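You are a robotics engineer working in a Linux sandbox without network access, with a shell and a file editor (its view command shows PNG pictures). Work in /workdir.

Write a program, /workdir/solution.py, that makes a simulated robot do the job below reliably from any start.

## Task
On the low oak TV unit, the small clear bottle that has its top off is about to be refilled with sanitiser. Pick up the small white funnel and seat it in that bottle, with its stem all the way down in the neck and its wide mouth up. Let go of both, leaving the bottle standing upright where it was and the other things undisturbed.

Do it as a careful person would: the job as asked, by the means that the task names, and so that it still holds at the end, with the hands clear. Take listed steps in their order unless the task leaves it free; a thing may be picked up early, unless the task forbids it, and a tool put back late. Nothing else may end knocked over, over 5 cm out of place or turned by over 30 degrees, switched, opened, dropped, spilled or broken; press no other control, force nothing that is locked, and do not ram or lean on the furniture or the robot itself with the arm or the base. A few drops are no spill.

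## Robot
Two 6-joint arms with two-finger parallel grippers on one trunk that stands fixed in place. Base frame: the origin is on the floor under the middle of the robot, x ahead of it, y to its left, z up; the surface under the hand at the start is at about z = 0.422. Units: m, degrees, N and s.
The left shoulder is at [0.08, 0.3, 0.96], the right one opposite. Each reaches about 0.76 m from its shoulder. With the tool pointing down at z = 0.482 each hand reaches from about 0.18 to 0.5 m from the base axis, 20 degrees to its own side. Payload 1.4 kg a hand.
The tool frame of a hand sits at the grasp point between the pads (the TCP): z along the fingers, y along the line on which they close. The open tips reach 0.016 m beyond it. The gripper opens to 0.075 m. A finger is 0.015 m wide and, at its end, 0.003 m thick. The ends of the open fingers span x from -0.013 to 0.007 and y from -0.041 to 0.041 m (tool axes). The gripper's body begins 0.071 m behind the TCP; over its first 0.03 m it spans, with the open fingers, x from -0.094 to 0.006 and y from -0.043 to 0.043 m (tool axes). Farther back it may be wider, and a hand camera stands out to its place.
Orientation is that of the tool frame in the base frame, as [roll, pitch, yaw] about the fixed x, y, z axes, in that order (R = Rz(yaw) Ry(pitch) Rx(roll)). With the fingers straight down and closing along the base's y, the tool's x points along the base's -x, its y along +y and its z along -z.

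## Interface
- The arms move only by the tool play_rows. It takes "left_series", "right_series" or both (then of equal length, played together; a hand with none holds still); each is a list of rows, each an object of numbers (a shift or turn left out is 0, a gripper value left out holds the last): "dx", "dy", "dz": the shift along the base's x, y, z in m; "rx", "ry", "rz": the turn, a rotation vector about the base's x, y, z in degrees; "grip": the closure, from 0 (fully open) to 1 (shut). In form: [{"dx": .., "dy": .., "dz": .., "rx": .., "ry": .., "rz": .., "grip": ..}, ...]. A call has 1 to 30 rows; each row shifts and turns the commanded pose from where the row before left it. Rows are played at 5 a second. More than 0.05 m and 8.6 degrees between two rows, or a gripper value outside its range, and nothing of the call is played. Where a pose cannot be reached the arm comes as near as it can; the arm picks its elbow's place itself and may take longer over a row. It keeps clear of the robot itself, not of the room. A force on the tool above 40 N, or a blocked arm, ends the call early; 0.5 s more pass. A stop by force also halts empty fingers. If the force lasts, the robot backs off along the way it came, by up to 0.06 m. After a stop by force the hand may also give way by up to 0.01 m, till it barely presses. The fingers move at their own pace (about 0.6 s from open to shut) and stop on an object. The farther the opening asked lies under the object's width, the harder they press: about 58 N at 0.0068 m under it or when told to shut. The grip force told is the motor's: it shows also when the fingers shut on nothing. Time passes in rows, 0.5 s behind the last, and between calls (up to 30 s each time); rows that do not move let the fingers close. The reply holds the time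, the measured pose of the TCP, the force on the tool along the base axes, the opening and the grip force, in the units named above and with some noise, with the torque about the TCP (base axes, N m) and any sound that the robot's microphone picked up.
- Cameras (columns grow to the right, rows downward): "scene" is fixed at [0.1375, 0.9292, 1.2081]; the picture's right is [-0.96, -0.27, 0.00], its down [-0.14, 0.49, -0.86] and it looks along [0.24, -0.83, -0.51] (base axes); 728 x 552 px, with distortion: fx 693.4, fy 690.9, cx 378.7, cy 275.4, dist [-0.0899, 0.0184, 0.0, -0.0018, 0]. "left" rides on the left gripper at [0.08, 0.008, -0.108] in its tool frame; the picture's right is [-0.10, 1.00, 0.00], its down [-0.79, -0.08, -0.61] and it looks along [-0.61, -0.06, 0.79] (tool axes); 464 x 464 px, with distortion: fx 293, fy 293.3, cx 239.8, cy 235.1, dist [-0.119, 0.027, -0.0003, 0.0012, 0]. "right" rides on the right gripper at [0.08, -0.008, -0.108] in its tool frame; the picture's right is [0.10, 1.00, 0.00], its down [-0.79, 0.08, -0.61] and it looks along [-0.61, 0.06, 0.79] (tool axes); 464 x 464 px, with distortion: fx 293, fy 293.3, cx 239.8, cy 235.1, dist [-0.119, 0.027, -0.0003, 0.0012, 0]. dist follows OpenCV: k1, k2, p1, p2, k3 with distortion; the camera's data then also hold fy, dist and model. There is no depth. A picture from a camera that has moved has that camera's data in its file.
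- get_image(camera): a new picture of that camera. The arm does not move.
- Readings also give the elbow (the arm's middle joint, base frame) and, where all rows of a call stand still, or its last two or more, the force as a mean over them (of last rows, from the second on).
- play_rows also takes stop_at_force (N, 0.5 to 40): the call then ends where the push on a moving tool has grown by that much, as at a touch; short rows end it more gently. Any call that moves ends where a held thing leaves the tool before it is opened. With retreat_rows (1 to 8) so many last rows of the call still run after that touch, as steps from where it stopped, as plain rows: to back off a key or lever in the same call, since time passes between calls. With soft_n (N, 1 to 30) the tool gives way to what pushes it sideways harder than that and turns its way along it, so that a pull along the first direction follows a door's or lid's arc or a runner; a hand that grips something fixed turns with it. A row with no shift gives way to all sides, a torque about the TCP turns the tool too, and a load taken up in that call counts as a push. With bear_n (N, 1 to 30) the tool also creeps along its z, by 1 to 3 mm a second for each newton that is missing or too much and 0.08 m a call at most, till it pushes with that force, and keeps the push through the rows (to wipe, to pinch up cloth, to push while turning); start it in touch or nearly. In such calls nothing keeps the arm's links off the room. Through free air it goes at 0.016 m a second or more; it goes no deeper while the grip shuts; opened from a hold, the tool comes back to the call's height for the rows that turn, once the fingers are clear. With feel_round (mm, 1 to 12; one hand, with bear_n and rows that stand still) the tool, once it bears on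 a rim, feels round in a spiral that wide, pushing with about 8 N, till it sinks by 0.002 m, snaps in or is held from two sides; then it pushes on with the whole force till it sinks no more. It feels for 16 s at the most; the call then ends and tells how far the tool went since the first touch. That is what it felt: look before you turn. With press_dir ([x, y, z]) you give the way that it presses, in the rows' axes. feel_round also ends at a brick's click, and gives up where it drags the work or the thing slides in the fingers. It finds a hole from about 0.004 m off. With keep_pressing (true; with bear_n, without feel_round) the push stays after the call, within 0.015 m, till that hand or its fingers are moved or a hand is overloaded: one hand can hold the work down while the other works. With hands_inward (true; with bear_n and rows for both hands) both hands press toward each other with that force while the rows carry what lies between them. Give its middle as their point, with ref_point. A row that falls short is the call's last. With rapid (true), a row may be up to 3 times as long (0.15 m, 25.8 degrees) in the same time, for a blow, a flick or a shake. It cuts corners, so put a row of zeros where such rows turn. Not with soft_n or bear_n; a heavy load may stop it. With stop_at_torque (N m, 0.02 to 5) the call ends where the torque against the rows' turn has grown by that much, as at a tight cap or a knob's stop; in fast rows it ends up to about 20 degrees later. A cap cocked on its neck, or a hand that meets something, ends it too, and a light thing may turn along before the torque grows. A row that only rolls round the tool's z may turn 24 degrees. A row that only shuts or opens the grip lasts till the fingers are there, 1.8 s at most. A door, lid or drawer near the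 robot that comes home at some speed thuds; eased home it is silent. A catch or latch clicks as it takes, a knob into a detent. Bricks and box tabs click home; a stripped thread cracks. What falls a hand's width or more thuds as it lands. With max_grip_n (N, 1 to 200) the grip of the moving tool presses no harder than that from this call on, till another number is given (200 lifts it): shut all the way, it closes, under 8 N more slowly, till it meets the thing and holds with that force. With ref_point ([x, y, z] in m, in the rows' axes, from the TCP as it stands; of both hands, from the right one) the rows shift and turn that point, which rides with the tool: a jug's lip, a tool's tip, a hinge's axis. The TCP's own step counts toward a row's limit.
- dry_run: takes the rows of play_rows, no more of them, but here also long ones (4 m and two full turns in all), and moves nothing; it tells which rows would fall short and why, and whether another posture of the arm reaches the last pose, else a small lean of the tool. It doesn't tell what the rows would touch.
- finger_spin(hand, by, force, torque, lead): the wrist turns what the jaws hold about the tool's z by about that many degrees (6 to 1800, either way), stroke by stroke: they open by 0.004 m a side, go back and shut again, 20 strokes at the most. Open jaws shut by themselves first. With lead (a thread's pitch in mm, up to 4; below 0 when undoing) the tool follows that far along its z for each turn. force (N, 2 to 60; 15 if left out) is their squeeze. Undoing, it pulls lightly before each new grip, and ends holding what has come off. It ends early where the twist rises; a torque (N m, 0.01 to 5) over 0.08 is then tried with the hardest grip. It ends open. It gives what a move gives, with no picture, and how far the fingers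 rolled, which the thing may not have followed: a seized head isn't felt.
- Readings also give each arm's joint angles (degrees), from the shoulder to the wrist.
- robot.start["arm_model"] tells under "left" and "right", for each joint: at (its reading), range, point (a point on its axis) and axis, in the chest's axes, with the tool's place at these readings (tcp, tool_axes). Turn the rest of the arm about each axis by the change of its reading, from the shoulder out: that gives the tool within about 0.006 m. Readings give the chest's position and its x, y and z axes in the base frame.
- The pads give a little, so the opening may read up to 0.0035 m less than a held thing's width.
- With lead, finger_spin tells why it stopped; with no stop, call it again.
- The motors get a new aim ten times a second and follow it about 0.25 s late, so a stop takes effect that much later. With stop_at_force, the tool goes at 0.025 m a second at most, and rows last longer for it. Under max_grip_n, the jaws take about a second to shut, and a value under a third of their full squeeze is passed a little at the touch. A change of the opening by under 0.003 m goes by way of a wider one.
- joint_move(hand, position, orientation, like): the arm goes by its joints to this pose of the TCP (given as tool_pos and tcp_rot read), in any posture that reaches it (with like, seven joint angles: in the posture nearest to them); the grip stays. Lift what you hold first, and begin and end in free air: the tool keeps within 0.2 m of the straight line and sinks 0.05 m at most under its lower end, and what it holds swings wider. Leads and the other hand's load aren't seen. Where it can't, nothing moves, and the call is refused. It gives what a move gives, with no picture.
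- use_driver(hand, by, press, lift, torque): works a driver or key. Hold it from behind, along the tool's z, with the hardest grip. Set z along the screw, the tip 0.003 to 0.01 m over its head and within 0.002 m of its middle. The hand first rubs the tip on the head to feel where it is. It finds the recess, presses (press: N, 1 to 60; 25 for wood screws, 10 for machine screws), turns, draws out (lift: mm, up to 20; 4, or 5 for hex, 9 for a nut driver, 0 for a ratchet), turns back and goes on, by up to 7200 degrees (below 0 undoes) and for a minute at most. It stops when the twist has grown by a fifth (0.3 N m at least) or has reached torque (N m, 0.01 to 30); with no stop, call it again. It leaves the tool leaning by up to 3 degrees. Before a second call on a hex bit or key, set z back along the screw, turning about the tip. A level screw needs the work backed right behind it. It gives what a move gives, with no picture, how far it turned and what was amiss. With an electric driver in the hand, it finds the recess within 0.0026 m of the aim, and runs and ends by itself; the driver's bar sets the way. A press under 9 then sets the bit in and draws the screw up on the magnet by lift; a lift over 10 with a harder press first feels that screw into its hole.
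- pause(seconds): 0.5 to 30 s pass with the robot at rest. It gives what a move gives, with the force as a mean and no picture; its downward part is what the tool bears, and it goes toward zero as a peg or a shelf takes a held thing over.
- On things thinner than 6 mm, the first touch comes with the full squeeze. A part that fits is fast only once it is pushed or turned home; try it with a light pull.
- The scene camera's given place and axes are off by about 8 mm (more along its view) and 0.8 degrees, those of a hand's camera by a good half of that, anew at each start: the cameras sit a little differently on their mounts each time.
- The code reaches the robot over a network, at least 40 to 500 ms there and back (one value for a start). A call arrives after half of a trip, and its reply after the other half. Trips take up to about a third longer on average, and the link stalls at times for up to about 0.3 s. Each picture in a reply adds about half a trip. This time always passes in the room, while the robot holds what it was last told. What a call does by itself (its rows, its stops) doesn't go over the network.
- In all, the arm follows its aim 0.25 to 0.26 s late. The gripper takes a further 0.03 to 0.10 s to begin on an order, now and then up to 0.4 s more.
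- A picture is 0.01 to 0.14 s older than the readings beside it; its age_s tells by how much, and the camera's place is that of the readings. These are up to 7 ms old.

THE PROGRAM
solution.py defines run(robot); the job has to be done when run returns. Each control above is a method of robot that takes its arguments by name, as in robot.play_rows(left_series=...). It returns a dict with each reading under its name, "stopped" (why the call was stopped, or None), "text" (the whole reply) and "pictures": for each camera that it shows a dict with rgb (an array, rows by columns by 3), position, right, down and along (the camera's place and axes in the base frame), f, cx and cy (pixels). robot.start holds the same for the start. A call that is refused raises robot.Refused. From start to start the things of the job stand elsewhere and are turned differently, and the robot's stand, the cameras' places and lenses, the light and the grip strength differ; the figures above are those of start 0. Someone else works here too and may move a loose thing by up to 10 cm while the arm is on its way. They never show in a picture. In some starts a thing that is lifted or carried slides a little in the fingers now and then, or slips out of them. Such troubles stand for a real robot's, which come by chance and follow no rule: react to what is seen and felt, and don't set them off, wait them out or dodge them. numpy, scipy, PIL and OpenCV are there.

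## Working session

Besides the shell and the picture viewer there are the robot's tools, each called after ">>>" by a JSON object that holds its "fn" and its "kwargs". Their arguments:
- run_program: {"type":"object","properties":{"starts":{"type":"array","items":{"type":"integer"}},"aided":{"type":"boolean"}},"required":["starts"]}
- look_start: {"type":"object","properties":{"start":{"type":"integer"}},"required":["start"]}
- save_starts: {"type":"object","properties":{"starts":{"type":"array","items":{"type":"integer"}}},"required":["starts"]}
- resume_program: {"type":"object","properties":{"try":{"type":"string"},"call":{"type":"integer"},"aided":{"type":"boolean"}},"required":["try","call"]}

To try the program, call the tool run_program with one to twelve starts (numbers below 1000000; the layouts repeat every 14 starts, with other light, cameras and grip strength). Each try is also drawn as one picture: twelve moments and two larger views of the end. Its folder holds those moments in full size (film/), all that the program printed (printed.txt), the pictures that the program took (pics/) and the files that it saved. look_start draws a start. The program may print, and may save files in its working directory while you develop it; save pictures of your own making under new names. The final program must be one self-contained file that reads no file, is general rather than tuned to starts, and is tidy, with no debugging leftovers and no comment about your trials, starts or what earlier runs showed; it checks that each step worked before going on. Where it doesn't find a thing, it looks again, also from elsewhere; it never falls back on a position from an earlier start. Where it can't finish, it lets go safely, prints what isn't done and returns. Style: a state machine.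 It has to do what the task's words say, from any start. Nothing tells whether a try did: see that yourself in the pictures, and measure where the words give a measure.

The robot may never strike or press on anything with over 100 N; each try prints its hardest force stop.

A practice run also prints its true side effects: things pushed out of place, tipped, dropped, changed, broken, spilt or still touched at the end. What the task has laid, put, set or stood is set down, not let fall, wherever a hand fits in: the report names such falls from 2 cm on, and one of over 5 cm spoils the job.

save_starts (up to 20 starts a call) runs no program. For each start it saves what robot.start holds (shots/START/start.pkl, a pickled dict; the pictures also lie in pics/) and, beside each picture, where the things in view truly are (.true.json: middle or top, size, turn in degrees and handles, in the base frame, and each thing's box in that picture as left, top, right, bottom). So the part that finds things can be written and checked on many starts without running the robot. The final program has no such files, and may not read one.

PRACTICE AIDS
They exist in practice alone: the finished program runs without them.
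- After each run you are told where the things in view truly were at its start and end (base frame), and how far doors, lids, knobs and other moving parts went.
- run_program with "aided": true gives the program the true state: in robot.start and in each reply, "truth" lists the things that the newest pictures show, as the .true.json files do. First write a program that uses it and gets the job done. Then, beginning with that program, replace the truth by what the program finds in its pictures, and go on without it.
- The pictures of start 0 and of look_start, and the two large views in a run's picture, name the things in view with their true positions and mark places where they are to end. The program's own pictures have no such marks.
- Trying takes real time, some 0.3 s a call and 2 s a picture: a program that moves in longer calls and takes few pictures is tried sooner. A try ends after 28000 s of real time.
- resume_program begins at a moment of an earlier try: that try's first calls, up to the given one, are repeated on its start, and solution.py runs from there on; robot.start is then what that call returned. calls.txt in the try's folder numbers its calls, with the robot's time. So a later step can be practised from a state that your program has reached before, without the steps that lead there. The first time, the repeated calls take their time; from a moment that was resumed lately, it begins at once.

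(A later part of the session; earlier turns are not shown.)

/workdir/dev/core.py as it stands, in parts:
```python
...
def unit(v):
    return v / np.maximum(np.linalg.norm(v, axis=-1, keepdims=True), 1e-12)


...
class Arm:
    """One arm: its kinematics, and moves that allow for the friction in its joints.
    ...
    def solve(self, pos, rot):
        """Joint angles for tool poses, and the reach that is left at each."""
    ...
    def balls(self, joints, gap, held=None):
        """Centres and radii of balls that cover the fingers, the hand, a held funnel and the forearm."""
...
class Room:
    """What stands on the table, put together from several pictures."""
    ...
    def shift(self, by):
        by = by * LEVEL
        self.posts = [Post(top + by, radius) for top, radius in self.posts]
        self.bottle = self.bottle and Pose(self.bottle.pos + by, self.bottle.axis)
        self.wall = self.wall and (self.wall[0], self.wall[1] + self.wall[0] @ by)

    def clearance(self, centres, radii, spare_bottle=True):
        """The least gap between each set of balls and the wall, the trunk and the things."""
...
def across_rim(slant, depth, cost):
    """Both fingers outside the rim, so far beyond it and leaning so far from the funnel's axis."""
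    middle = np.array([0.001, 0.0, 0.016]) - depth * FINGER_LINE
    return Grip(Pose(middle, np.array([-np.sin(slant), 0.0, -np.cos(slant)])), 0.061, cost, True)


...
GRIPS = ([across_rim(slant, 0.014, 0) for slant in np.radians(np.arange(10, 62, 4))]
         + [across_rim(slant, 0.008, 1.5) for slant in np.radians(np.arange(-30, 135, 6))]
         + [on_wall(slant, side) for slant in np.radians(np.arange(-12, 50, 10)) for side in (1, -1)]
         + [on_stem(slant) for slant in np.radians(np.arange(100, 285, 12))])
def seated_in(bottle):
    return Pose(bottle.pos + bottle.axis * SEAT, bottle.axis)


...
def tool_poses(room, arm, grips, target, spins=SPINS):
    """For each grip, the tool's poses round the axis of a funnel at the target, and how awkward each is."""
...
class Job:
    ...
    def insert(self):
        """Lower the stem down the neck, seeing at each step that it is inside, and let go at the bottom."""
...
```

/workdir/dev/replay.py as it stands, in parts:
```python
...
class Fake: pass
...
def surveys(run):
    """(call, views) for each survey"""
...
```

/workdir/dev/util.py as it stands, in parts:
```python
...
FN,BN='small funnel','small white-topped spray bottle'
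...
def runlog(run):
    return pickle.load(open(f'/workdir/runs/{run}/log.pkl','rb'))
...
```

```bash
cd /workdir; sed -n '/^== centre call 39/,/^== withdraw/p' runs/014_start27/trace.txt | grep -v "^  #" | head -24 | cut -c1-150; sed -n '/^== centre call 62/,/^== enter/p' runs/014_start6/trace.txt | grep -v "^  #" | head -18 | cut -c1-150
```

```text
== centre call 39 t=103 right [628.1 -101.8 581.7] gap 44.7 held [-6.7 0.2 11.2]<yaw 180 tilt 139>
  centre miss [10.7 -0.6]
  follow move [7.5 2.6 -7.2] miss [-1.4 -0.7 0.9] jm [-0.0 -1.0 2.0 -1.0 -0.1 -0.1] lag [0.1 1.8 -2.4 1.5 -0.1 0.4]
  follow move [2.5 1.0 1.6] miss [-0.9 -1.6 -1.2] jm [-0.2 -0.0 0.3 -0.1 0.2 -0.1] lag [0.2 0.0 -0.3 -0.4 0.0 0.1]
  follow move [0.8 1.2 0.9] miss [-0.9 -1.5 -1.0] jm [-0.0 -0.0 0.1 0.3 -0.3 -0.0] lag [0.0 0.0 -0.1 -0.7 0.5 0.0]
  follow move [0.9 1.4 1.1] miss [-3.2 -1.9 -5.4] jm [-0.1 0.2 0.8 -0.7 -0.1 -0.1] lag [0.1 -0.2 -0.8 0.2 0.3 0.1]
  follow move [-0.1 0.9 0.4] miss [0.0 -0.9 -0.8] jm [-0.0 -0.0 0.2 -0.3 -0.2 -0.0] lag [0.0 0.0 -0.2 0.1 0.4 0.0]
  follow move [-0.5 0.7 0.1] miss [-2.8 -1.3 -2.0] jm [-0.0 0.0 0.1 0.7 -0.0 -0.1] lag [0.0 -0.0 -0.1 -0.4 0.2 0.1]
  neck depth -0.4 miss [-2.8 1.5 0.4]
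  centre miss [2.5 2.2]
  follow move [8.4 -0.1 6.6] miss [-0.4 -0.8 -0.4] jm [-0.0 -0.0 -0.0 0.2 -0.0 -0.3] lag [-0.1 0.8 -0.4 0.2 0.2 -0.0]
  follow move [0.5 0.8 0.6] miss [1.1 0.3 -0.3] jm [0.0 0.2 -0.1 -0.5 -0.0 -0.1] lag [-0.0 -0.2 0.1 0.0 0.2 0.1]
  follow move [-2.0 -0.5 -1.1] miss [-2.2 -0.6 -1.7] jm [-0.0 -0.1 0.4 0.1 0.1 -0.0] lag [0.0 0.1 -0.4 0.3 0.1 0.0]
  follow move [1.6 0.4 0.9] miss [-0.3 -0.4 0.2] jm [-0.0 -0.2 0.2 0.0 0.0 -0.0] lag [0.0 0.2 -0.2 -0.5 0.1 0.0]
  follow move [0.7 0.4 0.5] miss [-4.2 -1.2 -5.6] jm [-0.0 0.1 1.1 -0.8 -0.0 -0.0] lag [0.0 -0.1 -1.1 0.3 0.2 0.0]
  follow move [0.6 0.3 0.4] miss [-4.8 -1.2 -6.0] jm [0.0 0.0 1.4 -1.0 -0.1 0.0] lag [-0.0 -0.0 -1.4 0.6 0.3 -0.0]
  neck depth 6.3 miss [-1.3 -1.2 -0.1]
  centre miss [1.6 -0.8]
  follow move [6.9 2.6 7.1] miss [-1.3 -0.1 0.1] jm [0.0 -0.6 1.4 -0.8 -0.0 0.0] lag [0.1 1.4 -1.8 1.2 -0.1 0.3]
  neck depth -1.8 miss [-0.4 -0.7 1.8]
  centre miss [1.9 -0.6]
  follow move [5.9 2.1 5.2] miss [-0.9 0.0 0.3] jm [0.0 -0.8 1.7 -1.0 -0.1 0.0] lag [0.1 1.6 -2.1 1.5 -0.1 0.3]
  follow move [1.2 0.2 0.6] miss [-0.7 -0.9 -1.5] jm [-0.1 0.1 0.1 -0.1 0.1 -0.0] lag [0.1 -0.1 -0.1 -0.3 -0.3 0.0]
  follow move [-0.1 0.5 0.2] miss [-2.7 -0.9 -4.0] jm [0.0 0.1 0.6 -0.4 -0.1 0.1] lag [-0.0 -0.1 -0.6 -0.0 0.3 -0.1]
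== centre call 62 t=168 left [408.8 -84.9 577.3] gap 3.6 held [0.4 -19.6 15.6]<yaw -104 tilt 151>
  centre miss [11.2 1.3]
  follow move [5.5 -6.2 -7.7] miss [-0.7 1.7 -0.2] jm [0.1 -0.1 0.0 0.5 0.0 0.1] lag [-0.2 0.9 -0.4 -0.0 0.2 -0.4]
  follow move [1.2 -1.9 0.9] miss [0.1 1.5 -1.3] jm [0.1 -0.1 0.6 -0.7 0.1 0.0] lag [-0.1 0.1 -0.6 0.3 -0.3 -0.0]
  follow move [-0.5 -0.9 0.6] miss [0.2 1.2 -1.2] jm [-0.0 -0.0 0.2 -0.2 0.4 0.0] lag [0.0 0.0 -0.2 -0.1 -0.6 -0.0]
  follow move [-0.6 -0.8 0.6] miss [0.5 0.7 -0.6] jm [-0.0 -0.0 0.0 0.1 0.4 -0.0] lag [0.0 0.0 -0.0 -0.5 -0.6 0.0]
  follow move [-0.6 -0.7 0.5] miss [0.6 0.7 -0.5] jm [0.0 0.0 0.0 0.1 0.4 0.0] lag [0.0 0.0 0.0 -0.5 -0.6 0.0]
  follow move [-0.6 -0.7 0.5] miss [0.6 0.7 -0.5] jm [0.0 0.0 0.0 0.1 0.4 0.0] lag [0.0 0.0 0.0 -0.5 -0.6 0.0]
  neck depth -6.0 miss [4.6 -2.5 6.0]
  centre miss [0.4 1.0]
  follow move [0.3 -1.2 0.6] miss [-0.3 1.6 -2.5] jm [0.0 -0.0 0.8 -1.1 0.3 -0.0] lag [-0.0 0.0 -0.8 0.7 -0.5 0.0]
  follow move [-1.2 -0.3 0.3] miss [-2.7 3.2 -2.8] jm [0.0 0.0 0.5 0.1 0.2 0.0] lag [-0.0 -0.0 -0.5 0.4 -0.4 -0.0]
  follow move [1.5 -2.2 1.1] miss [1.5 -0.2 0.2] jm [0.0 -0.1 0.1 -0.4 0.3 -0.0] lag [-0.0 0.1 -0.1 -0.0 -0.5 0.0]
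  follow move [-1.3 0.1 0.1] miss [-1.0 2.1 -1.4] jm [0.0 0.0 0.1 0.4 0.3 0.1] lag [-0.0 -0.0 -0.1 0.1 -0.5 -0.1]
  follow move [0.8 -1.8 1.0] miss [0.7 0.3 -0.9] jm [-0.0 0.0 0.2 -0.4 0.3 -0.1] lag [0.0 -0.0 -0.2 -0.0 -0.5 0.1]
  neck depth -2.0 miss [2.9 -2.0 2.0]
  centre miss [-1.0 0.3]
  follow move [2.2 -2.1 5.0] miss [-3.8 2.6 -3.5] jm [-0.0 0.3 -0.0 0.6 0.0 0.0] lag [-0.1 -1.1 -0.4 -0.2 -0.2 -0.3]
```

```bash
cd /workdir
cd dev; cat t_plan.py | head -30; cat > /tmp/k.py <<'E'
import sys;sys.path.insert(0,'/workdir/dev')
from replay import *
for run in('014_start39','014_start27','014_start16'):
    L=runlog(run); r=Fake(); r.start=dict(L['start']); r.start['pictures']={c:dict(p,rgb=np.zeros((8,8,3),np.uint8)) for c,p in L['start']['pictures'].items()}
    a=Arm(r,'right'); n,views=next(surveys(run)); room=Room(views)
    T={t['name']:t for l in L['log'] for t in l[2].get('truth',[])[::-1] if l is L['log'][n-1]}
    print(run,room.bottle.pos*1000,T[BN]['centre'],'wall gap',(room.wall[1]-room.bottle.pos@room.wall[0])*1000)
    room.shift(np.array(T[BN]['centre'])-room.bottle.pos); tg=seated_in(room.bottle)
    pos,rots,costs=tool_poses(room,a,GRIPS,tg); out=[]
    for g,p,R,c in zip(GRIPS,pos,rots,costs):
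        if np.isfinite(c.min()) and g.cost!=1.5:
            i=c.argmin(); q,s=a.solve(p[i],R[i]); rise=np.degrees(np.arcsin(unit(p[i]+R[i]@a.camera_pos-tg.pos)[2]))
            out.append('%s%d%s c%.1f sp%.0f rise%.0f sh%.0f'%('A' if g.opening>.03 else 'B',round(np.degrees(np.arctan2(-g.hold.axis[0],-g.hold.axis[2]))),'' if g.opening>.03 else '+-'[int(g.hold.axis[1]>0)],c.min(),s*1000,rise,np.degrees(q[1])))
    print(' | '.join(out))
E
python3 /tmp/k.py
```

```text
from util import *
import core
core.trace=lambda *a,**k:None
class R: pass
def trueroom(s):
    d,T=load(s); r=R(); r.start=d
    arms=[Arm(r,'left'),Arm(r,'right')]
    room=Room.__new__(Room)
    room.funnel=Pose(at_height(np.array(T[FN]['centre']),.469),UP); room.bottle=Pose(at_height(np.array(T[BN]['centre']),.513),UP)
    P=np.array(T['large black-topped pump bottle']['centre'])
    room.posts=[Post(at_height(P,.622),.045),Post(at_height(P,.672),.035)]+[Post(at_height(np.array(T[n]['centre']),.546),.018) for n in('small pink-topped lotion bottle','small pink-topped spray bottle') if n in T]
    aw=bearing(np.radians(-45.)); room.wall=(aw,P@aw+.19)
    return room,arms
if __name__=='__main__':
  for s in range(14):
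    try: room,arms=trueroom(s)
    except KeyError as e: print(s,e); continue
    t=time.time(); leg=plan(room,arms); t=time.time()-t
    if not leg: print(s,None); continue
    o=''
    for tg in(room.funnel,leg.target):
        c=pose_costs(room,leg.arm,leg.hold,tg);pos,rot=best_pose(room,leg.arm,leg.hold,tg);j,sp=leg.arm.solve(pos,rot)
        o+=' | cost %.1f spare %.0f gap %.0f j %s'%(c.min(),sp*1000,1000*room.clearance(*leg.arm.balls(j,.075),spare_bottle=tg.pos[2]<.5),np.degrees(j).round())
    print(s,leg.arm.name,round(np.degrees(np.arccos(-leg.hold.axis[2]))),(leg.target.pos*1000).round(),'%.1fs'%t,o)
  for a in arms:
    for n in range(3):
        j,sp=a.solve(*lookout(a,n));print(a.name,n,np.degrees(j),a.can_take(j,sp),room.clearance(*a.balls(j,.075)))
014_start39 [ 626.9 -130.5  513. ] [0.626, -0.129, 0.467] wall gap 53.84612220074858
A42 c9.8 sp11 rise11 sh103 | A46 c7.5 sp13 rise7 sh103 | A50 c9.1 sp12 rise3 sh104 | A54 c10.4 sp10 rise-1 sh106 | B-12+ c11.0 sp10 rise48 sh105 | B-2+ c8.7 sp7 rise43 sh105 | B8+ c7.4 sp7 rise36 sh104 | B18+ c6.4 sp14 rise30 sh101
014_start27 [640.3 -98.6 513. ] [0.639, -0.097, 0.467] wall gap 121.65690452712441
B-12+ c7.0 sp15 rise48 sh103 | B-2+ c6.4 sp16 rise43 sh101 | B8+ c6.2 sp15 rise37 sh101 | B18+ c6.4 sp20 rise30 sh100 | B28- c8.4 sp8 rise19 sh104 | B38- c7.6 sp11 rise11 sh104 | B48- c7.5 sp13 rise3 sh105
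014_start16 [622.1 -87.7 513. ] [0.621, -0.085, 0.467] wall gap 87.31537168708614
A38 c6.1 sp6 rise15 sh105 | A42 c4.7 sp12 rise11 sh103 | A46 c4.9 sp19 rise7 sh101 | A50 c5.9 sp15 rise3 sh104 | A54 c6.8 sp19 rise-1 sh103 | B-12+ c7.2 sp17 rise48 sh102 | B-2+ c5.5 sp13 rise43 sh102 | B8+ c4.4 sp12 rise37 sh102 | B8- c6.9 sp31 rise32 sh96 | B18+ c3.8 sp18 rise30 sh100 | B28+ c7.0 sp29 rise22 sh98 | B38- c8.9 sp9 rise11 sh105 | B48- c10.0 sp20 rise3 sh102
```

```bash
cd /workdir/dev; cat > /tmp/k.py <<'E'
import sys;sys.path.insert(0,'/workdir/dev')
from replay import *
for run in('014_start39','014_start27'):
    L=runlog(run); r=Fake(); r.start=dict(L['start']); r.start['pictures']={c:dict(p,rgb=np.zeros((8,8,3),np.uint8)) for c,p in L['start']['pictures'].items()}
    a=Arm(r,'right'); n,views=next(surveys(run)); room=Room(views)
    T={t['name']:t for t in L['log'][n-1][2]['truth']}
    room.shift(np.array(T[BN]['centre'])-room.bottle.pos); tg=seated_in(room.bottle)
    print(run,[np.round(p.top*1000) for p in room.posts],room.wall[0]*100,room.wall[1]*1000)
    for sl in(42,50,58):
        g=across_rim(np.radians(sl),.014,0); pos,rots,costs=(v[0] for v in tool_poses(room,a,[g],tg))
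        head=np.degrees(np.arctan2(rots[:,1,2],rots[:,0,2])); o=''
        for i in np.argsort(head):
            if -10<head[i]<70 and i%3==0:
                q,s=a.solve(pos[i],rots[i]); C,Rr=a.balls(q[None],.061); wall=(room.wall[1]-C[0]@room.wall[0]-Rr); gap=room.clearance(C,Rr,False)[0]
                o+=' | h%.0f sp%.0f gap%.0f wall%.0f(%d/%d) c%.1f'%(head[i],s*1000,gap*1000,wall.min()*1000,wall.argmin(),len(wall),costs[i])
        print(sl,o)
E
python3 /tmp/k.py
```

```text
014_start39 [array([624.,  58., 546.]), array([561.,   1., 546.]), array([ 407., -159.,  622.]), array([ 407., -159.,  672.]), array([656.,  84., 546.])] [ 71.3 -70.1   0. ] 590.758198465947
42  | h-0 sp24 gap2 wall2(73/117) cinf | h12 sp28 gap-1 wall-1(74/117) cinf | h24 sp27 gap-2 wall-2(74/117) cinf | h36 sp22 gap-7 wall-7(78/117) cinf | h48 sp12 gap-14 wall-14(81/117) cinf | h60 sp-2 gap-20 wall-20(81/117) cinf
50  | h-0 sp38 gap-7 wall13(73/117) cinf | h12 sp43 gap-6 wall7(74/117) cinf | h24 sp42 gap2 wall2(77/117) cinf | h36 sp36 gap-6 wall-6(78/117) cinf | h48 sp25 gap-14 wall-14(81/117) cinf | h60 sp8 gap-23 wall-23(81/117) cinf
58  | h-0 sp46 gap-25 wall23(74/117) cinf | h12 sp51 gap-24 wall15(74/117) cinf | h24 sp50 gap-10 wall6(77/117) cinf | h36 sp44 gap-4 wall-4(78/117) cinf | h48 sp33 gap-14 wall-14(81/117) cinf | h60 sp15 gap-24 wall-24(81/117) cinf
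014_start27 [array([599., -40., 546.]), array([664.,  20., 546.]), array([ 446., -192.,  622.]), array([ 446., -192.,  672.]), array([701.,  43., 546.])] [ 71.3 -70.1   0. ] 645.4121401737319
42  | h-0 sp2 gap6 wall70(73/117) cinf | h12 sp7 gap6 wall67(74/117) cinf | h24 sp8 gap1 wall65(74/117) cinf | h36 sp3 gap6 wall60(78/117) cinf | h48 sp-6 gap10 wall57(81/117) cinf | h60 sp-19 gap7 wall56(81/117) cinf
50  | h-0 sp17 gap2 wall81(73/117) cinf | h12 sp22 gap-5 wall75(74/117) cinf | h24 sp23 gap-13 wall70(77/117) cinf | h36 sp18 gap-11 wall62(78/117) cinf | h48 sp8 gap-3 wall54(81/117) cinf | h60 sp-7 gap6 wall49(81/117) cinf
58  | h-0 sp25 gap0 wall91(74/117) cinf | h12 sp31 gap-19 wall83(74/117) cinf | h24 sp32 gap-31 wall74(77/117) cinf | h36 sp27 gap-30 wall63(78/117) cinf | h48 sp16 gap-14 wall54(81/117) cinf | h60 sp-0 gap4 wall44(81/117) cinf
```

View /workdir/runs/014_start39/film.png

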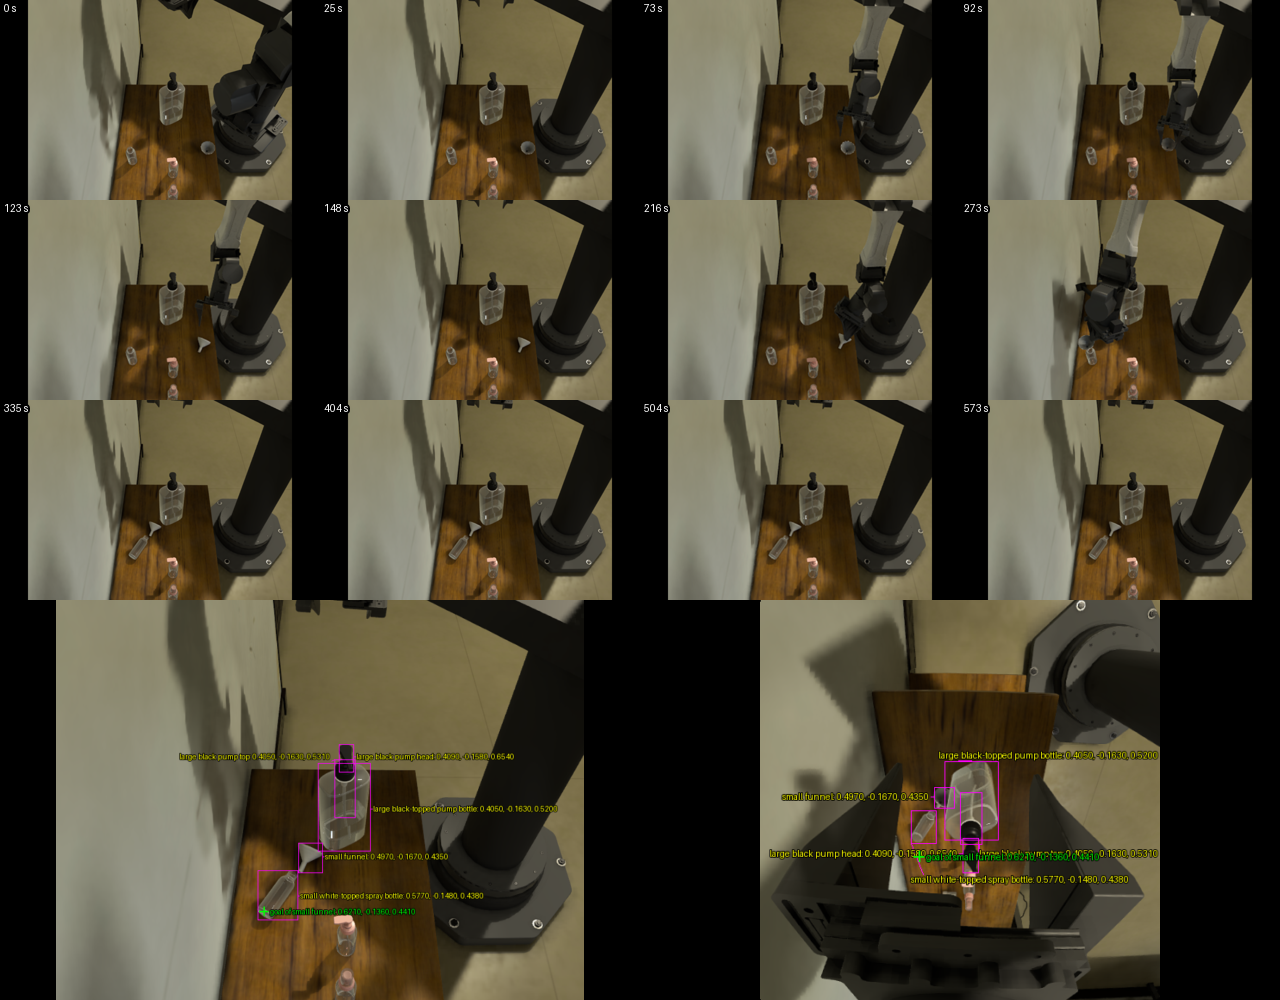

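```bash
cd /workdir && wc src/*.py && cat src/a_head.py src/d_arm.py
```

```text
   79   316  2387 src/a_head.py
  231  1737 12742 src/b_vision.py
   87   548  4459 src/c_scan.py
  258  1710 13755 src/d_arm.py
  106   631  5135 src/e_room.py
  145   995  7753 src/f_plan.py
  462  2420 21272 src/g_job.py
 1368  8357 67503 total
"""Seat the small white funnel in the open clear bottle on the TV unit.

The funnel is gripped across its rim. Funnel, bottle and fingers are located by
fitting their outlines to the pictures, and the last centimetres of each move
are steered by what the hand's own camera sees. Lengths are in metres.
"""
from collections import namedtuple

import cv2
import numpy as np
from scipy.spatial.transform import Rotation

UP = np.array([0.0, 0.0, 1.0])
LEVEL = np.array([1.0, 1.0, 0.0])
TABLE_Z = 0.422
TABLE_DEPTH = 0.37  # from its front edge to the wall
TABLE_AREA = ((0.20, -0.42), (0.80, 0.40))  # the part of the room that is searched
FUNNEL_HEIGHT, FUNNEL_RADIUS = 0.0475, 0.024
BOTTLE_HEIGHT = 0.091
SEAT = 0.0255  # height of a seated funnel's rim over the neck
OPEN_GAP = 0.075

Pose = namedtuple("Pose", "pos axis")  # middle of a round thing's mouth, and the way it faces


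# ---------------------------------------------------------------- geometry

def unit(v):
    return v / np.maximum(np.linalg.norm(v, axis=-1, keepdims=True), 1e-12)


def length(v):
    return np.linalg.norm(v, axis=-1)


def dot(a, b):
    return np.sum(a * b, axis=-1)


def turn(vector):
    return Rotation.from_rotvec(vector).as_matrix()


def turn_onto(a, b):
    """The smallest rotation vector that takes direction a to direction b."""
    cross = np.cross(a, b)
    return unit(cross) * np.arctan2(length(cross), a @ b)


def degrees_between(a, b):
    return np.degrees(length(turn_onto(a, b)))


def bearing(angle):
    return np.stack([np.cos(angle), np.sin(angle), np.zeros_like(angle)], -1)


def frame_along(axis):
    """Axes whose z is the given one and whose y is level."""
    y = np.cross(UP, axis)
    y = unit(y) if length(y) > 1e-6 else np.array([0.0, 1.0, 0.0])
    return np.column_stack([np.cross(y, axis), y, axis])


def at_height(pos, z):
    return pos * LEVEL + UP * z


def lattice(*axes):
    return np.stack(np.meshgrid(*axes, indexing="ij"), -1).reshape(-1, len(axes))


def along_lines(corners, count):
    """Evenly spread points on a chain of lines, and the chain's direction at each."""
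    corners = np.asarray(corners, float)
    sides = np.diff(corners, axis=0)
    shares = (np.arange(count) + 0.5) / count
    points = corners[:-1, None] + sides[:, None] * shares[:, None]
    return points.reshape(-1, corners.shape[1]), np.repeat(unit(sides), count, axis=0)


# ---------------------------------------------------------------- the arms

CLOSING_FORCE, HOLDING_FORCE = 6, 12
ROW_TIME = 0.2

# One finger in the tool frame, in mm, with y counted outward from its pad.
FINGER_EDGES = (
    [(-4.2, 0, 15), (-9.7, 0, 9), (-16.9, 0, 0), (-23, 0, -9), (-29.2, 0, -19), (-35.2, 0, -28)],
    [(7, 4.5, 13), (7, 6, 5), (7, 7.5, -5), (7, 10.7, -15), (7, 15, -25), (7, 19.1, -35)],
)
FINGER_HULL = np.array([(7, 0, 16), (-5, 0, 16), (7, 4, 15), (7, 0, -62), (7, 28, -62), (-55, 0, -62)]) / 1000
FINGER_FRAME = np.vstack([FINGER_HULL[:3] * 1000] + [along_lines(chain, 4)[0] for chain in (
    [(7, 0, -62), (7, 0, 16), (-5, 0, 16), (-35, 0, -28), (-60, 0, -50), (-94, 0, -60), (-94, 20, -60),
     (-40, 35, -62), (7, 35, -62), (7, 17, -30), (7, 4, 15)],
    [(-40, 35, -62), (-20, 12, -20)])]) / 1000
# Balls (x, y, z, radius) round the gripper's body, its shaft, and the camera on its stalk.
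HAND_BALLS = np.array(
    [(x, y, -86, 17) for x in (-8, -43, -80) for y in (-30, 0, 30)]
    + [(-43, 0, z, 31) for z in (-120, -150, -180)]
    + [(x, 0, -126, 9) for x in (0, 20, 40, 60)] + [(86, 0, -116, 24)]) / 1000


def both_fingers(points, gap):
    moved = points + np.multiply.outer(gap, [[0, 0.5, 0]])
    return np.stack([moved, moved * [1, -1, 1]], -3)


class Stopped(Exception):
    """A move was refused or ended early by the robot."""


class Arm:
    """One arm: its kinematics, and moves that allow for the friction in its joints.

    Joint angles here are: bearing, upper arm from the vertical, elbow's bend, wrist's bend,
    wrist's side bend and roll. Tool axes are the true ones, which differ from those read by `skew`.
    """

    LAG = np.radians([0.1, 0.8, 0.38, 0.45, 0.2, 0.3])  # a joint stops this far short of its aim

    def __init__(self, robot, name):
        self.robot, self.name = robot, name
        model = robot.start["arm_model"][name]
        moving = [0, 1, 3, 4, 5, 6]
        chest = np.array(robot.start["chest position"])
        points, tcp = np.array(model["point"])[moving] + chest, np.array(model["tcp"]) + chest
        tool = Rotation.from_matrix(np.array(model["tool_axes"]).T).as_matrix()
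        wrist = points[5] + tool[:, 2] * ((points[4] - points[5]) @ tool[:, 2])
        self.base = at_height(points[0], points[1, 2])
        self.links = length(np.diff([self.base, *points[1:4], wrist], axis=0))
        self.wrist = (wrist - tcp) @ tool
        self.skew = np.eye(3)
        at = self.solve(tcp, tool)[0]
        signs = np.sign(dot(self.chain(at)[3], np.array(model["axis"])[moving]))
        spans = np.radians(np.array(model["range"]) - np.array(model["at"])[:, None])[moving]
        self.limits = np.sort(at[:, None] + signs[:, None] * spans).T
        self.mount = None  # how far the camera sits from its given place, in the tool frame
        self.finger_views = []
        self.gripping_gap = 0.0
        self.read(robot.start)
        self.aim = self.joints
        view = View(robot.start["pictures"][name])
        self.camera_pos, self.camera_axes = (view.pos - self.pos) @ self.read_rot, self.read_rot.T @ view.axes

    def read(self, reply):
        self.pos = np.array(reply[self.name + "_tool_pos"], float)
        self.read_rot = Rotation.from_euler("xyz", reply[self.name + "_tcp_rot"], degrees=True).as_matrix()
        self.gap = reply[self.name + "_finger_gap"]

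    @property
    def rot(self):
        return self.read_rot @ self.skew

    @property
    def joints(self):
        return self.solve(self.pos, self.rot)[0]

    def to_tool(self, pose):
        return Pose((pose.pos - self.pos) @ self.rot, pose.axis @ self.rot)

    def from_tool(self, pose):
        return Pose(self.pos + self.rot @ pose.pos, self.rot @ pose.axis)

    def solve(self, pos, rot):
        """Joint angles for tool poses, and the reach that is left at each."""
        rot = rot @ self.skew.T
        wrist = pos + rot @ self.wrist - self.base
        around = np.arctan2(wrist[..., 1], wrist[..., 0])
        ahead, side = bearing(around), bearing(around + np.pi / 2)
        z = rot[..., 2]
        pitch = np.arctan2(dot(z, ahead), z[..., 2]) % (2 * np.pi)
        side_bend = np.arcsin(np.clip(dot(z, side), -1, 1))
        level_y = unit(side - z * dot(z, side)[..., None])
        roll = np.arctan2(dot(np.cross(level_y, rot[..., 1]), z), dot(level_y, rot[..., 1]))
        offset, upper, fore, last = self.links
        out = dot(wrist, ahead) - offset - last * np.sin(pitch)
        rise = wrist[..., 2] - last * np.cos(pitch)
        span = np.hypot(out, rise)
        elbow = np.arccos(np.clip((span ** 2 - upper ** 2 - fore ** 2) / (2 * upper * fore), -1, 1))
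        shoulder = np.arctan2(out, rise) - np.arctan2(fore * np.sin(elbow), upper + fore * np.cos(elbow))
        joints = np.stack([around, shoulder, elbow, pitch - shoulder - elbow, side_bend, roll], -1)
        return joints, upper + fore - span

    def chain(self, joints):
        """Tool position and axes as they would be read, then the joints' places and axes."""
        around, shoulder, elbow, bend, side_bend, roll = np.moveaxis(joints, -1, 0)[..., None]
        ahead, side = bearing(around[..., 0]), bearing(around[..., 0] + np.pi / 2)
        places = [self.base + 0 * ahead]
        for link, pitch in zip(self.links, (np.pi / 2, shoulder, shoulder + elbow, shoulder + elbow + bend)):
            way = ahead * np.sin(pitch) + UP * np.cos(pitch)
            places.append(places[-1] + link * way)
        z = way * np.cos(side_bend) + side * np.sin(side_bend)
        level_y = side * np.cos(side_bend) - way * np.sin(side_bend)
        y = level_y * np.cos(roll) + np.cross(z, level_y) * np.sin(roll)
        rot = np.stack([np.cross(y, z), y, z], -1)
        axes = [UP + 0 * ahead, side, side, side, np.cross(way, side), z]
        return places[-1] - rot @ self.wrist, rot, np.stack(places + places[-1:], -2), np.stack(axes, -2)

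    def can_take(self, joints, spare, with_reserve=False):
        least, margin = (0.004, np.radians(4.5)) if with_reserve else (-0.002, np.radians(1.3))
        return (spare > least) & np.all((joints > self.limits[0] + margin) & (joints < self.limits[1] - margin), -1)

    def balls(self, joints, gap, held=None):
        """Centres and radii of balls that cover the fingers, the hand, a held funnel and the forearm."""
        pos, rot, places, axes = self.chain(joints)
        fingers = both_fingers(FINGER_FRAME, gap + np.zeros(len(pos))).reshape(len(pos), -1, 3)
        solid = np.vstack([HAND_BALLS] + ([np.r_[held.pos - 0.018 * held.axis, 0.03]] if held else []))
        hand = [pos[:, None] + part @ np.swapaxes(rot @ self.skew, 1, 2) for part in (fingers, solid[:, :3])]
        elbow, bend, wrist = (places[:, k] for k in (2, 3, 4))
        motor = wrist - 0.058 * axes[:, 4]
        links = [motor, (motor + bend) / 2] + [bend + (elbow - bend) * share for share in (0, 0.2, 0.4, 0.6)]
        radii = np.r_[np.zeros(fingers.shape[1]), solid[:, 3], np.full(len(links), 0.045)]
        return np.concatenate(hand + [np.stack(links, 1)], 1), radii

    def line(self, pos, rot, start=None):
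        """Joint angles along a straight move, and whether the arm can make it."""
        start_pos, start_rot = start or (self.pos, self.rot)
        shares = np.linspace(0, 1, 9)[:, None]
        rots = turn(shares * Rotation.from_matrix(rot @ start_rot.T).as_rotvec()) @ start_rot
        joints, spare = self.solve(start_pos + shares * (pos - start_pos), rots)
        return joints, self.can_take(joints, spare)[1:].all()

    def play(self, rows, **options):
        for first in range(0, len(rows), 30):
            try:
                reply = self.robot.play_rows(**{self.name + "_series": rows[first:first + 30]}, **options)
            except self.robot.Refused as refusal:
                self.aim = self.joints
                raise Stopped(str(refusal)) from refusal
            self.read(reply)
            if reply["stopped"]:
                self.aim = self.joints
                raise Stopped(reply["stopped"])

    def follow(self, path, speed):
        """Move along a path of joint angles, aiming each joint ahead by what it will lag."""
        path = np.vstack([self.joints, path])
        pos, rot = self.chain(path)[:2]
        turned = Rotation.from_matrix(rot[1:] @ np.swapaxes(rot[:-1], -1, -2)).magnitude()
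        times = np.r_[0, np.cumsum(np.maximum(length(np.diff(pos, axis=0)) / speed, turned / np.radians(25)))]
        moments = np.linspace(0, times[-1], 2 + int(times[-1] / ROW_TIME))
        steps = np.column_stack([np.interp(moments, times, angles) for angles in path.T])
        aims, lead = [self.aim], (self.aim - self.joints) * (path[-1] != path[0])
        for before, after in zip(steps, steps[1:]):
            lead = np.clip(lead + 6 * (after - before), -self.LAG, self.LAG)
            aims.append(after + lead)
        pos, rot = self.chain(np.array(aims))[:2]
        turns = Rotation.from_matrix(rot[1:] @ np.swapaxes(rot[:-1], -1, -2)).as_rotvec(degrees=True)
        rows = [dict(zip(("dx", "dy", "dz", "rx", "ry", "rz"), row))
                for row in np.hstack([np.diff(pos, axis=0), turns]).tolist()]
        self.aim = aims[-1]
        self.play(rows + [{"dx": 0.0}] * 2)
        trace("follow", move=self.chain(path[-1])[0] - self.chain(path[0])[0], miss=self.pos - self.chain(path[-1])[0], jm=np.degrees(self.joints - path[-1]) / 1000, lag=np.degrees(self.aim - self.joints) / 1000)

    def move(self, pos, rot=None, speed=0.04):
        path, possible = self.line(pos, self.rot if rot is None else rot)
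        if possible:
            self.follow(path, speed)
        return possible

    def trim(self, point, target, ways, tolerance=0.0007):
        """Bring a point that rides with the tool to a target, along two ways, by the wrist, which sticks least."""
        local = (point - self.pos) @ self.rot
        for _ in range(5):
            point = self.pos + self.rot @ local
            miss = (target - point) @ ways
            if length(miss) < tolerance:
                break
            places, axes = self.chain(self.joints)[2:]
            reach = np.cross(axes[3:5], point - places[3:5]) @ ways
            change = np.linalg.solve(reach @ reach.T + 4e-4 * np.eye(2), reach @ miss)
            self.follow(self.joints + np.r_[0, 0, 0, change, 0], 0.02)

    def swing(self, point):
        """How a point that rides with the tool moves for each radian of the shoulder."""
        places, axes = self.chain(self.joints)[2:]
        return np.cross(axes[1], point - places[1])

    def swing_down(self, point, drop):
        """Lower such a point by the shoulder alone: however that joint sticks, the point keeps to its arc."""
        self.follow(self.joints + [0, -drop / self.swing(point)[2], 0, 0, 0, 0], 0.02)

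    def set_fingers(self, gap):
        self.play([{"grip": 1 - gap / OPEN_GAP}] + [{"dx": 0.0}] * 3, max_grip_n=CLOSING_FORCE)

    def shut(self):
        self.set_fingers(0.0)
        self.play([{"dx": 0.0}] * 3)
        self.play([{"grip": 1.0}] + [{"dx": 0.0}] * 3, max_grip_n=HOLDING_FORCE)
        self.gripping_gap = self.gap

    def holds_something(self):
        self.play([{"dx": 0.0}] * 5)
        return self.gap > max(0.0015, 0.6 * self.gripping_gap)

    def look(self):
        """A picture from this hand, with the camera put where it truly is and the hand blanked."""
        view = View(self.robot.get_image(camera=self.name)["pictures"][self.name])
        self.read_rot = view.axes @ self.camera_axes.T
        self.pos = view.pos - self.read_rot @ self.camera_pos
        view.pos, view.axes = self.camera_pos, self.camera_axes
        if self.gap > 0.06 and len(self.finger_views) < 4:
            self.finger_views.append(finger_scores(view, self.gap))
            scores = np.sum(self.finger_views, axis=0)
            self.mount = MOUNT_SHIFTS[scores > scores.max() - 0.01 * len(self.finger_views)].mean(axis=0)
        view.pos = view.pos + self.mount
        for finger in both_fingers(FINGER_HULL, self.gap):
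            view.blank(finger)
        view.blank(lattice([0.007, -0.06], [-0.075, 0.075], [-0.062, -0.1]))
        view.pos, view.axes = self.pos + self.rot @ view.pos, self.rot @ view.axes
        return view

    def level(self, view, seen, true=UP):
        """Correct the tool's axes and the view by a seen direction whose true one is known."""
        fix = turn(turn_onto(seen, true)) if degrees_between(seen, true) < 10 else np.eye(3)
        self.skew = self.read_rot.T @ fix @ self.rot
        view.pos, view.axes = self.pos + fix @ (view.pos - self.pos), fix @ view.axes
        return lambda pose: Pose(self.pos + fix @ (pose.pos - self.pos), fix @ pose.axis)


MOUNT_SHIFTS = lattice(np.arange(-10, 10.1, 1), np.arange(-8, 8.1, 0.5), np.arange(-13, 13.1, 1)) / 1000


def finger_scores(view, gap):
    """How well the fingers' edges fit a picture, given in the tool frame, for each shift of the camera."""
    brightness = view.rgb.mean(axis=2)
    scores = 0
    for edge, outward in zip(FINGER_EDGES, (-1, 1)):
        for points, side in zip(both_fingers(along_lines(edge, 2)[0] / 1000, gap), (1, -1)):
            pixels = view.project(points - MOUNT_SHIFTS[:, None])
            across = unit(view.project(points + [0, 0.001 * side * outward, 0]) - view.project(points))
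            inner, outer = sample(view.rgb, pixels - across), sample(view.rgb, pixels + across)
            dark = (sample(brightness, pixels - 4 * across) < 90) & (sample(view.wood, pixels - 4 * across) < 0.5)
            contrast = length(outer - inner)
            scores += (dark * contrast / (contrast + 25)).mean(axis=1) / 4
    return scores - 0.01 * dot(MOUNT_SHIFTS, MOUNT_SHIFTS) / 0.006 ** 2
```

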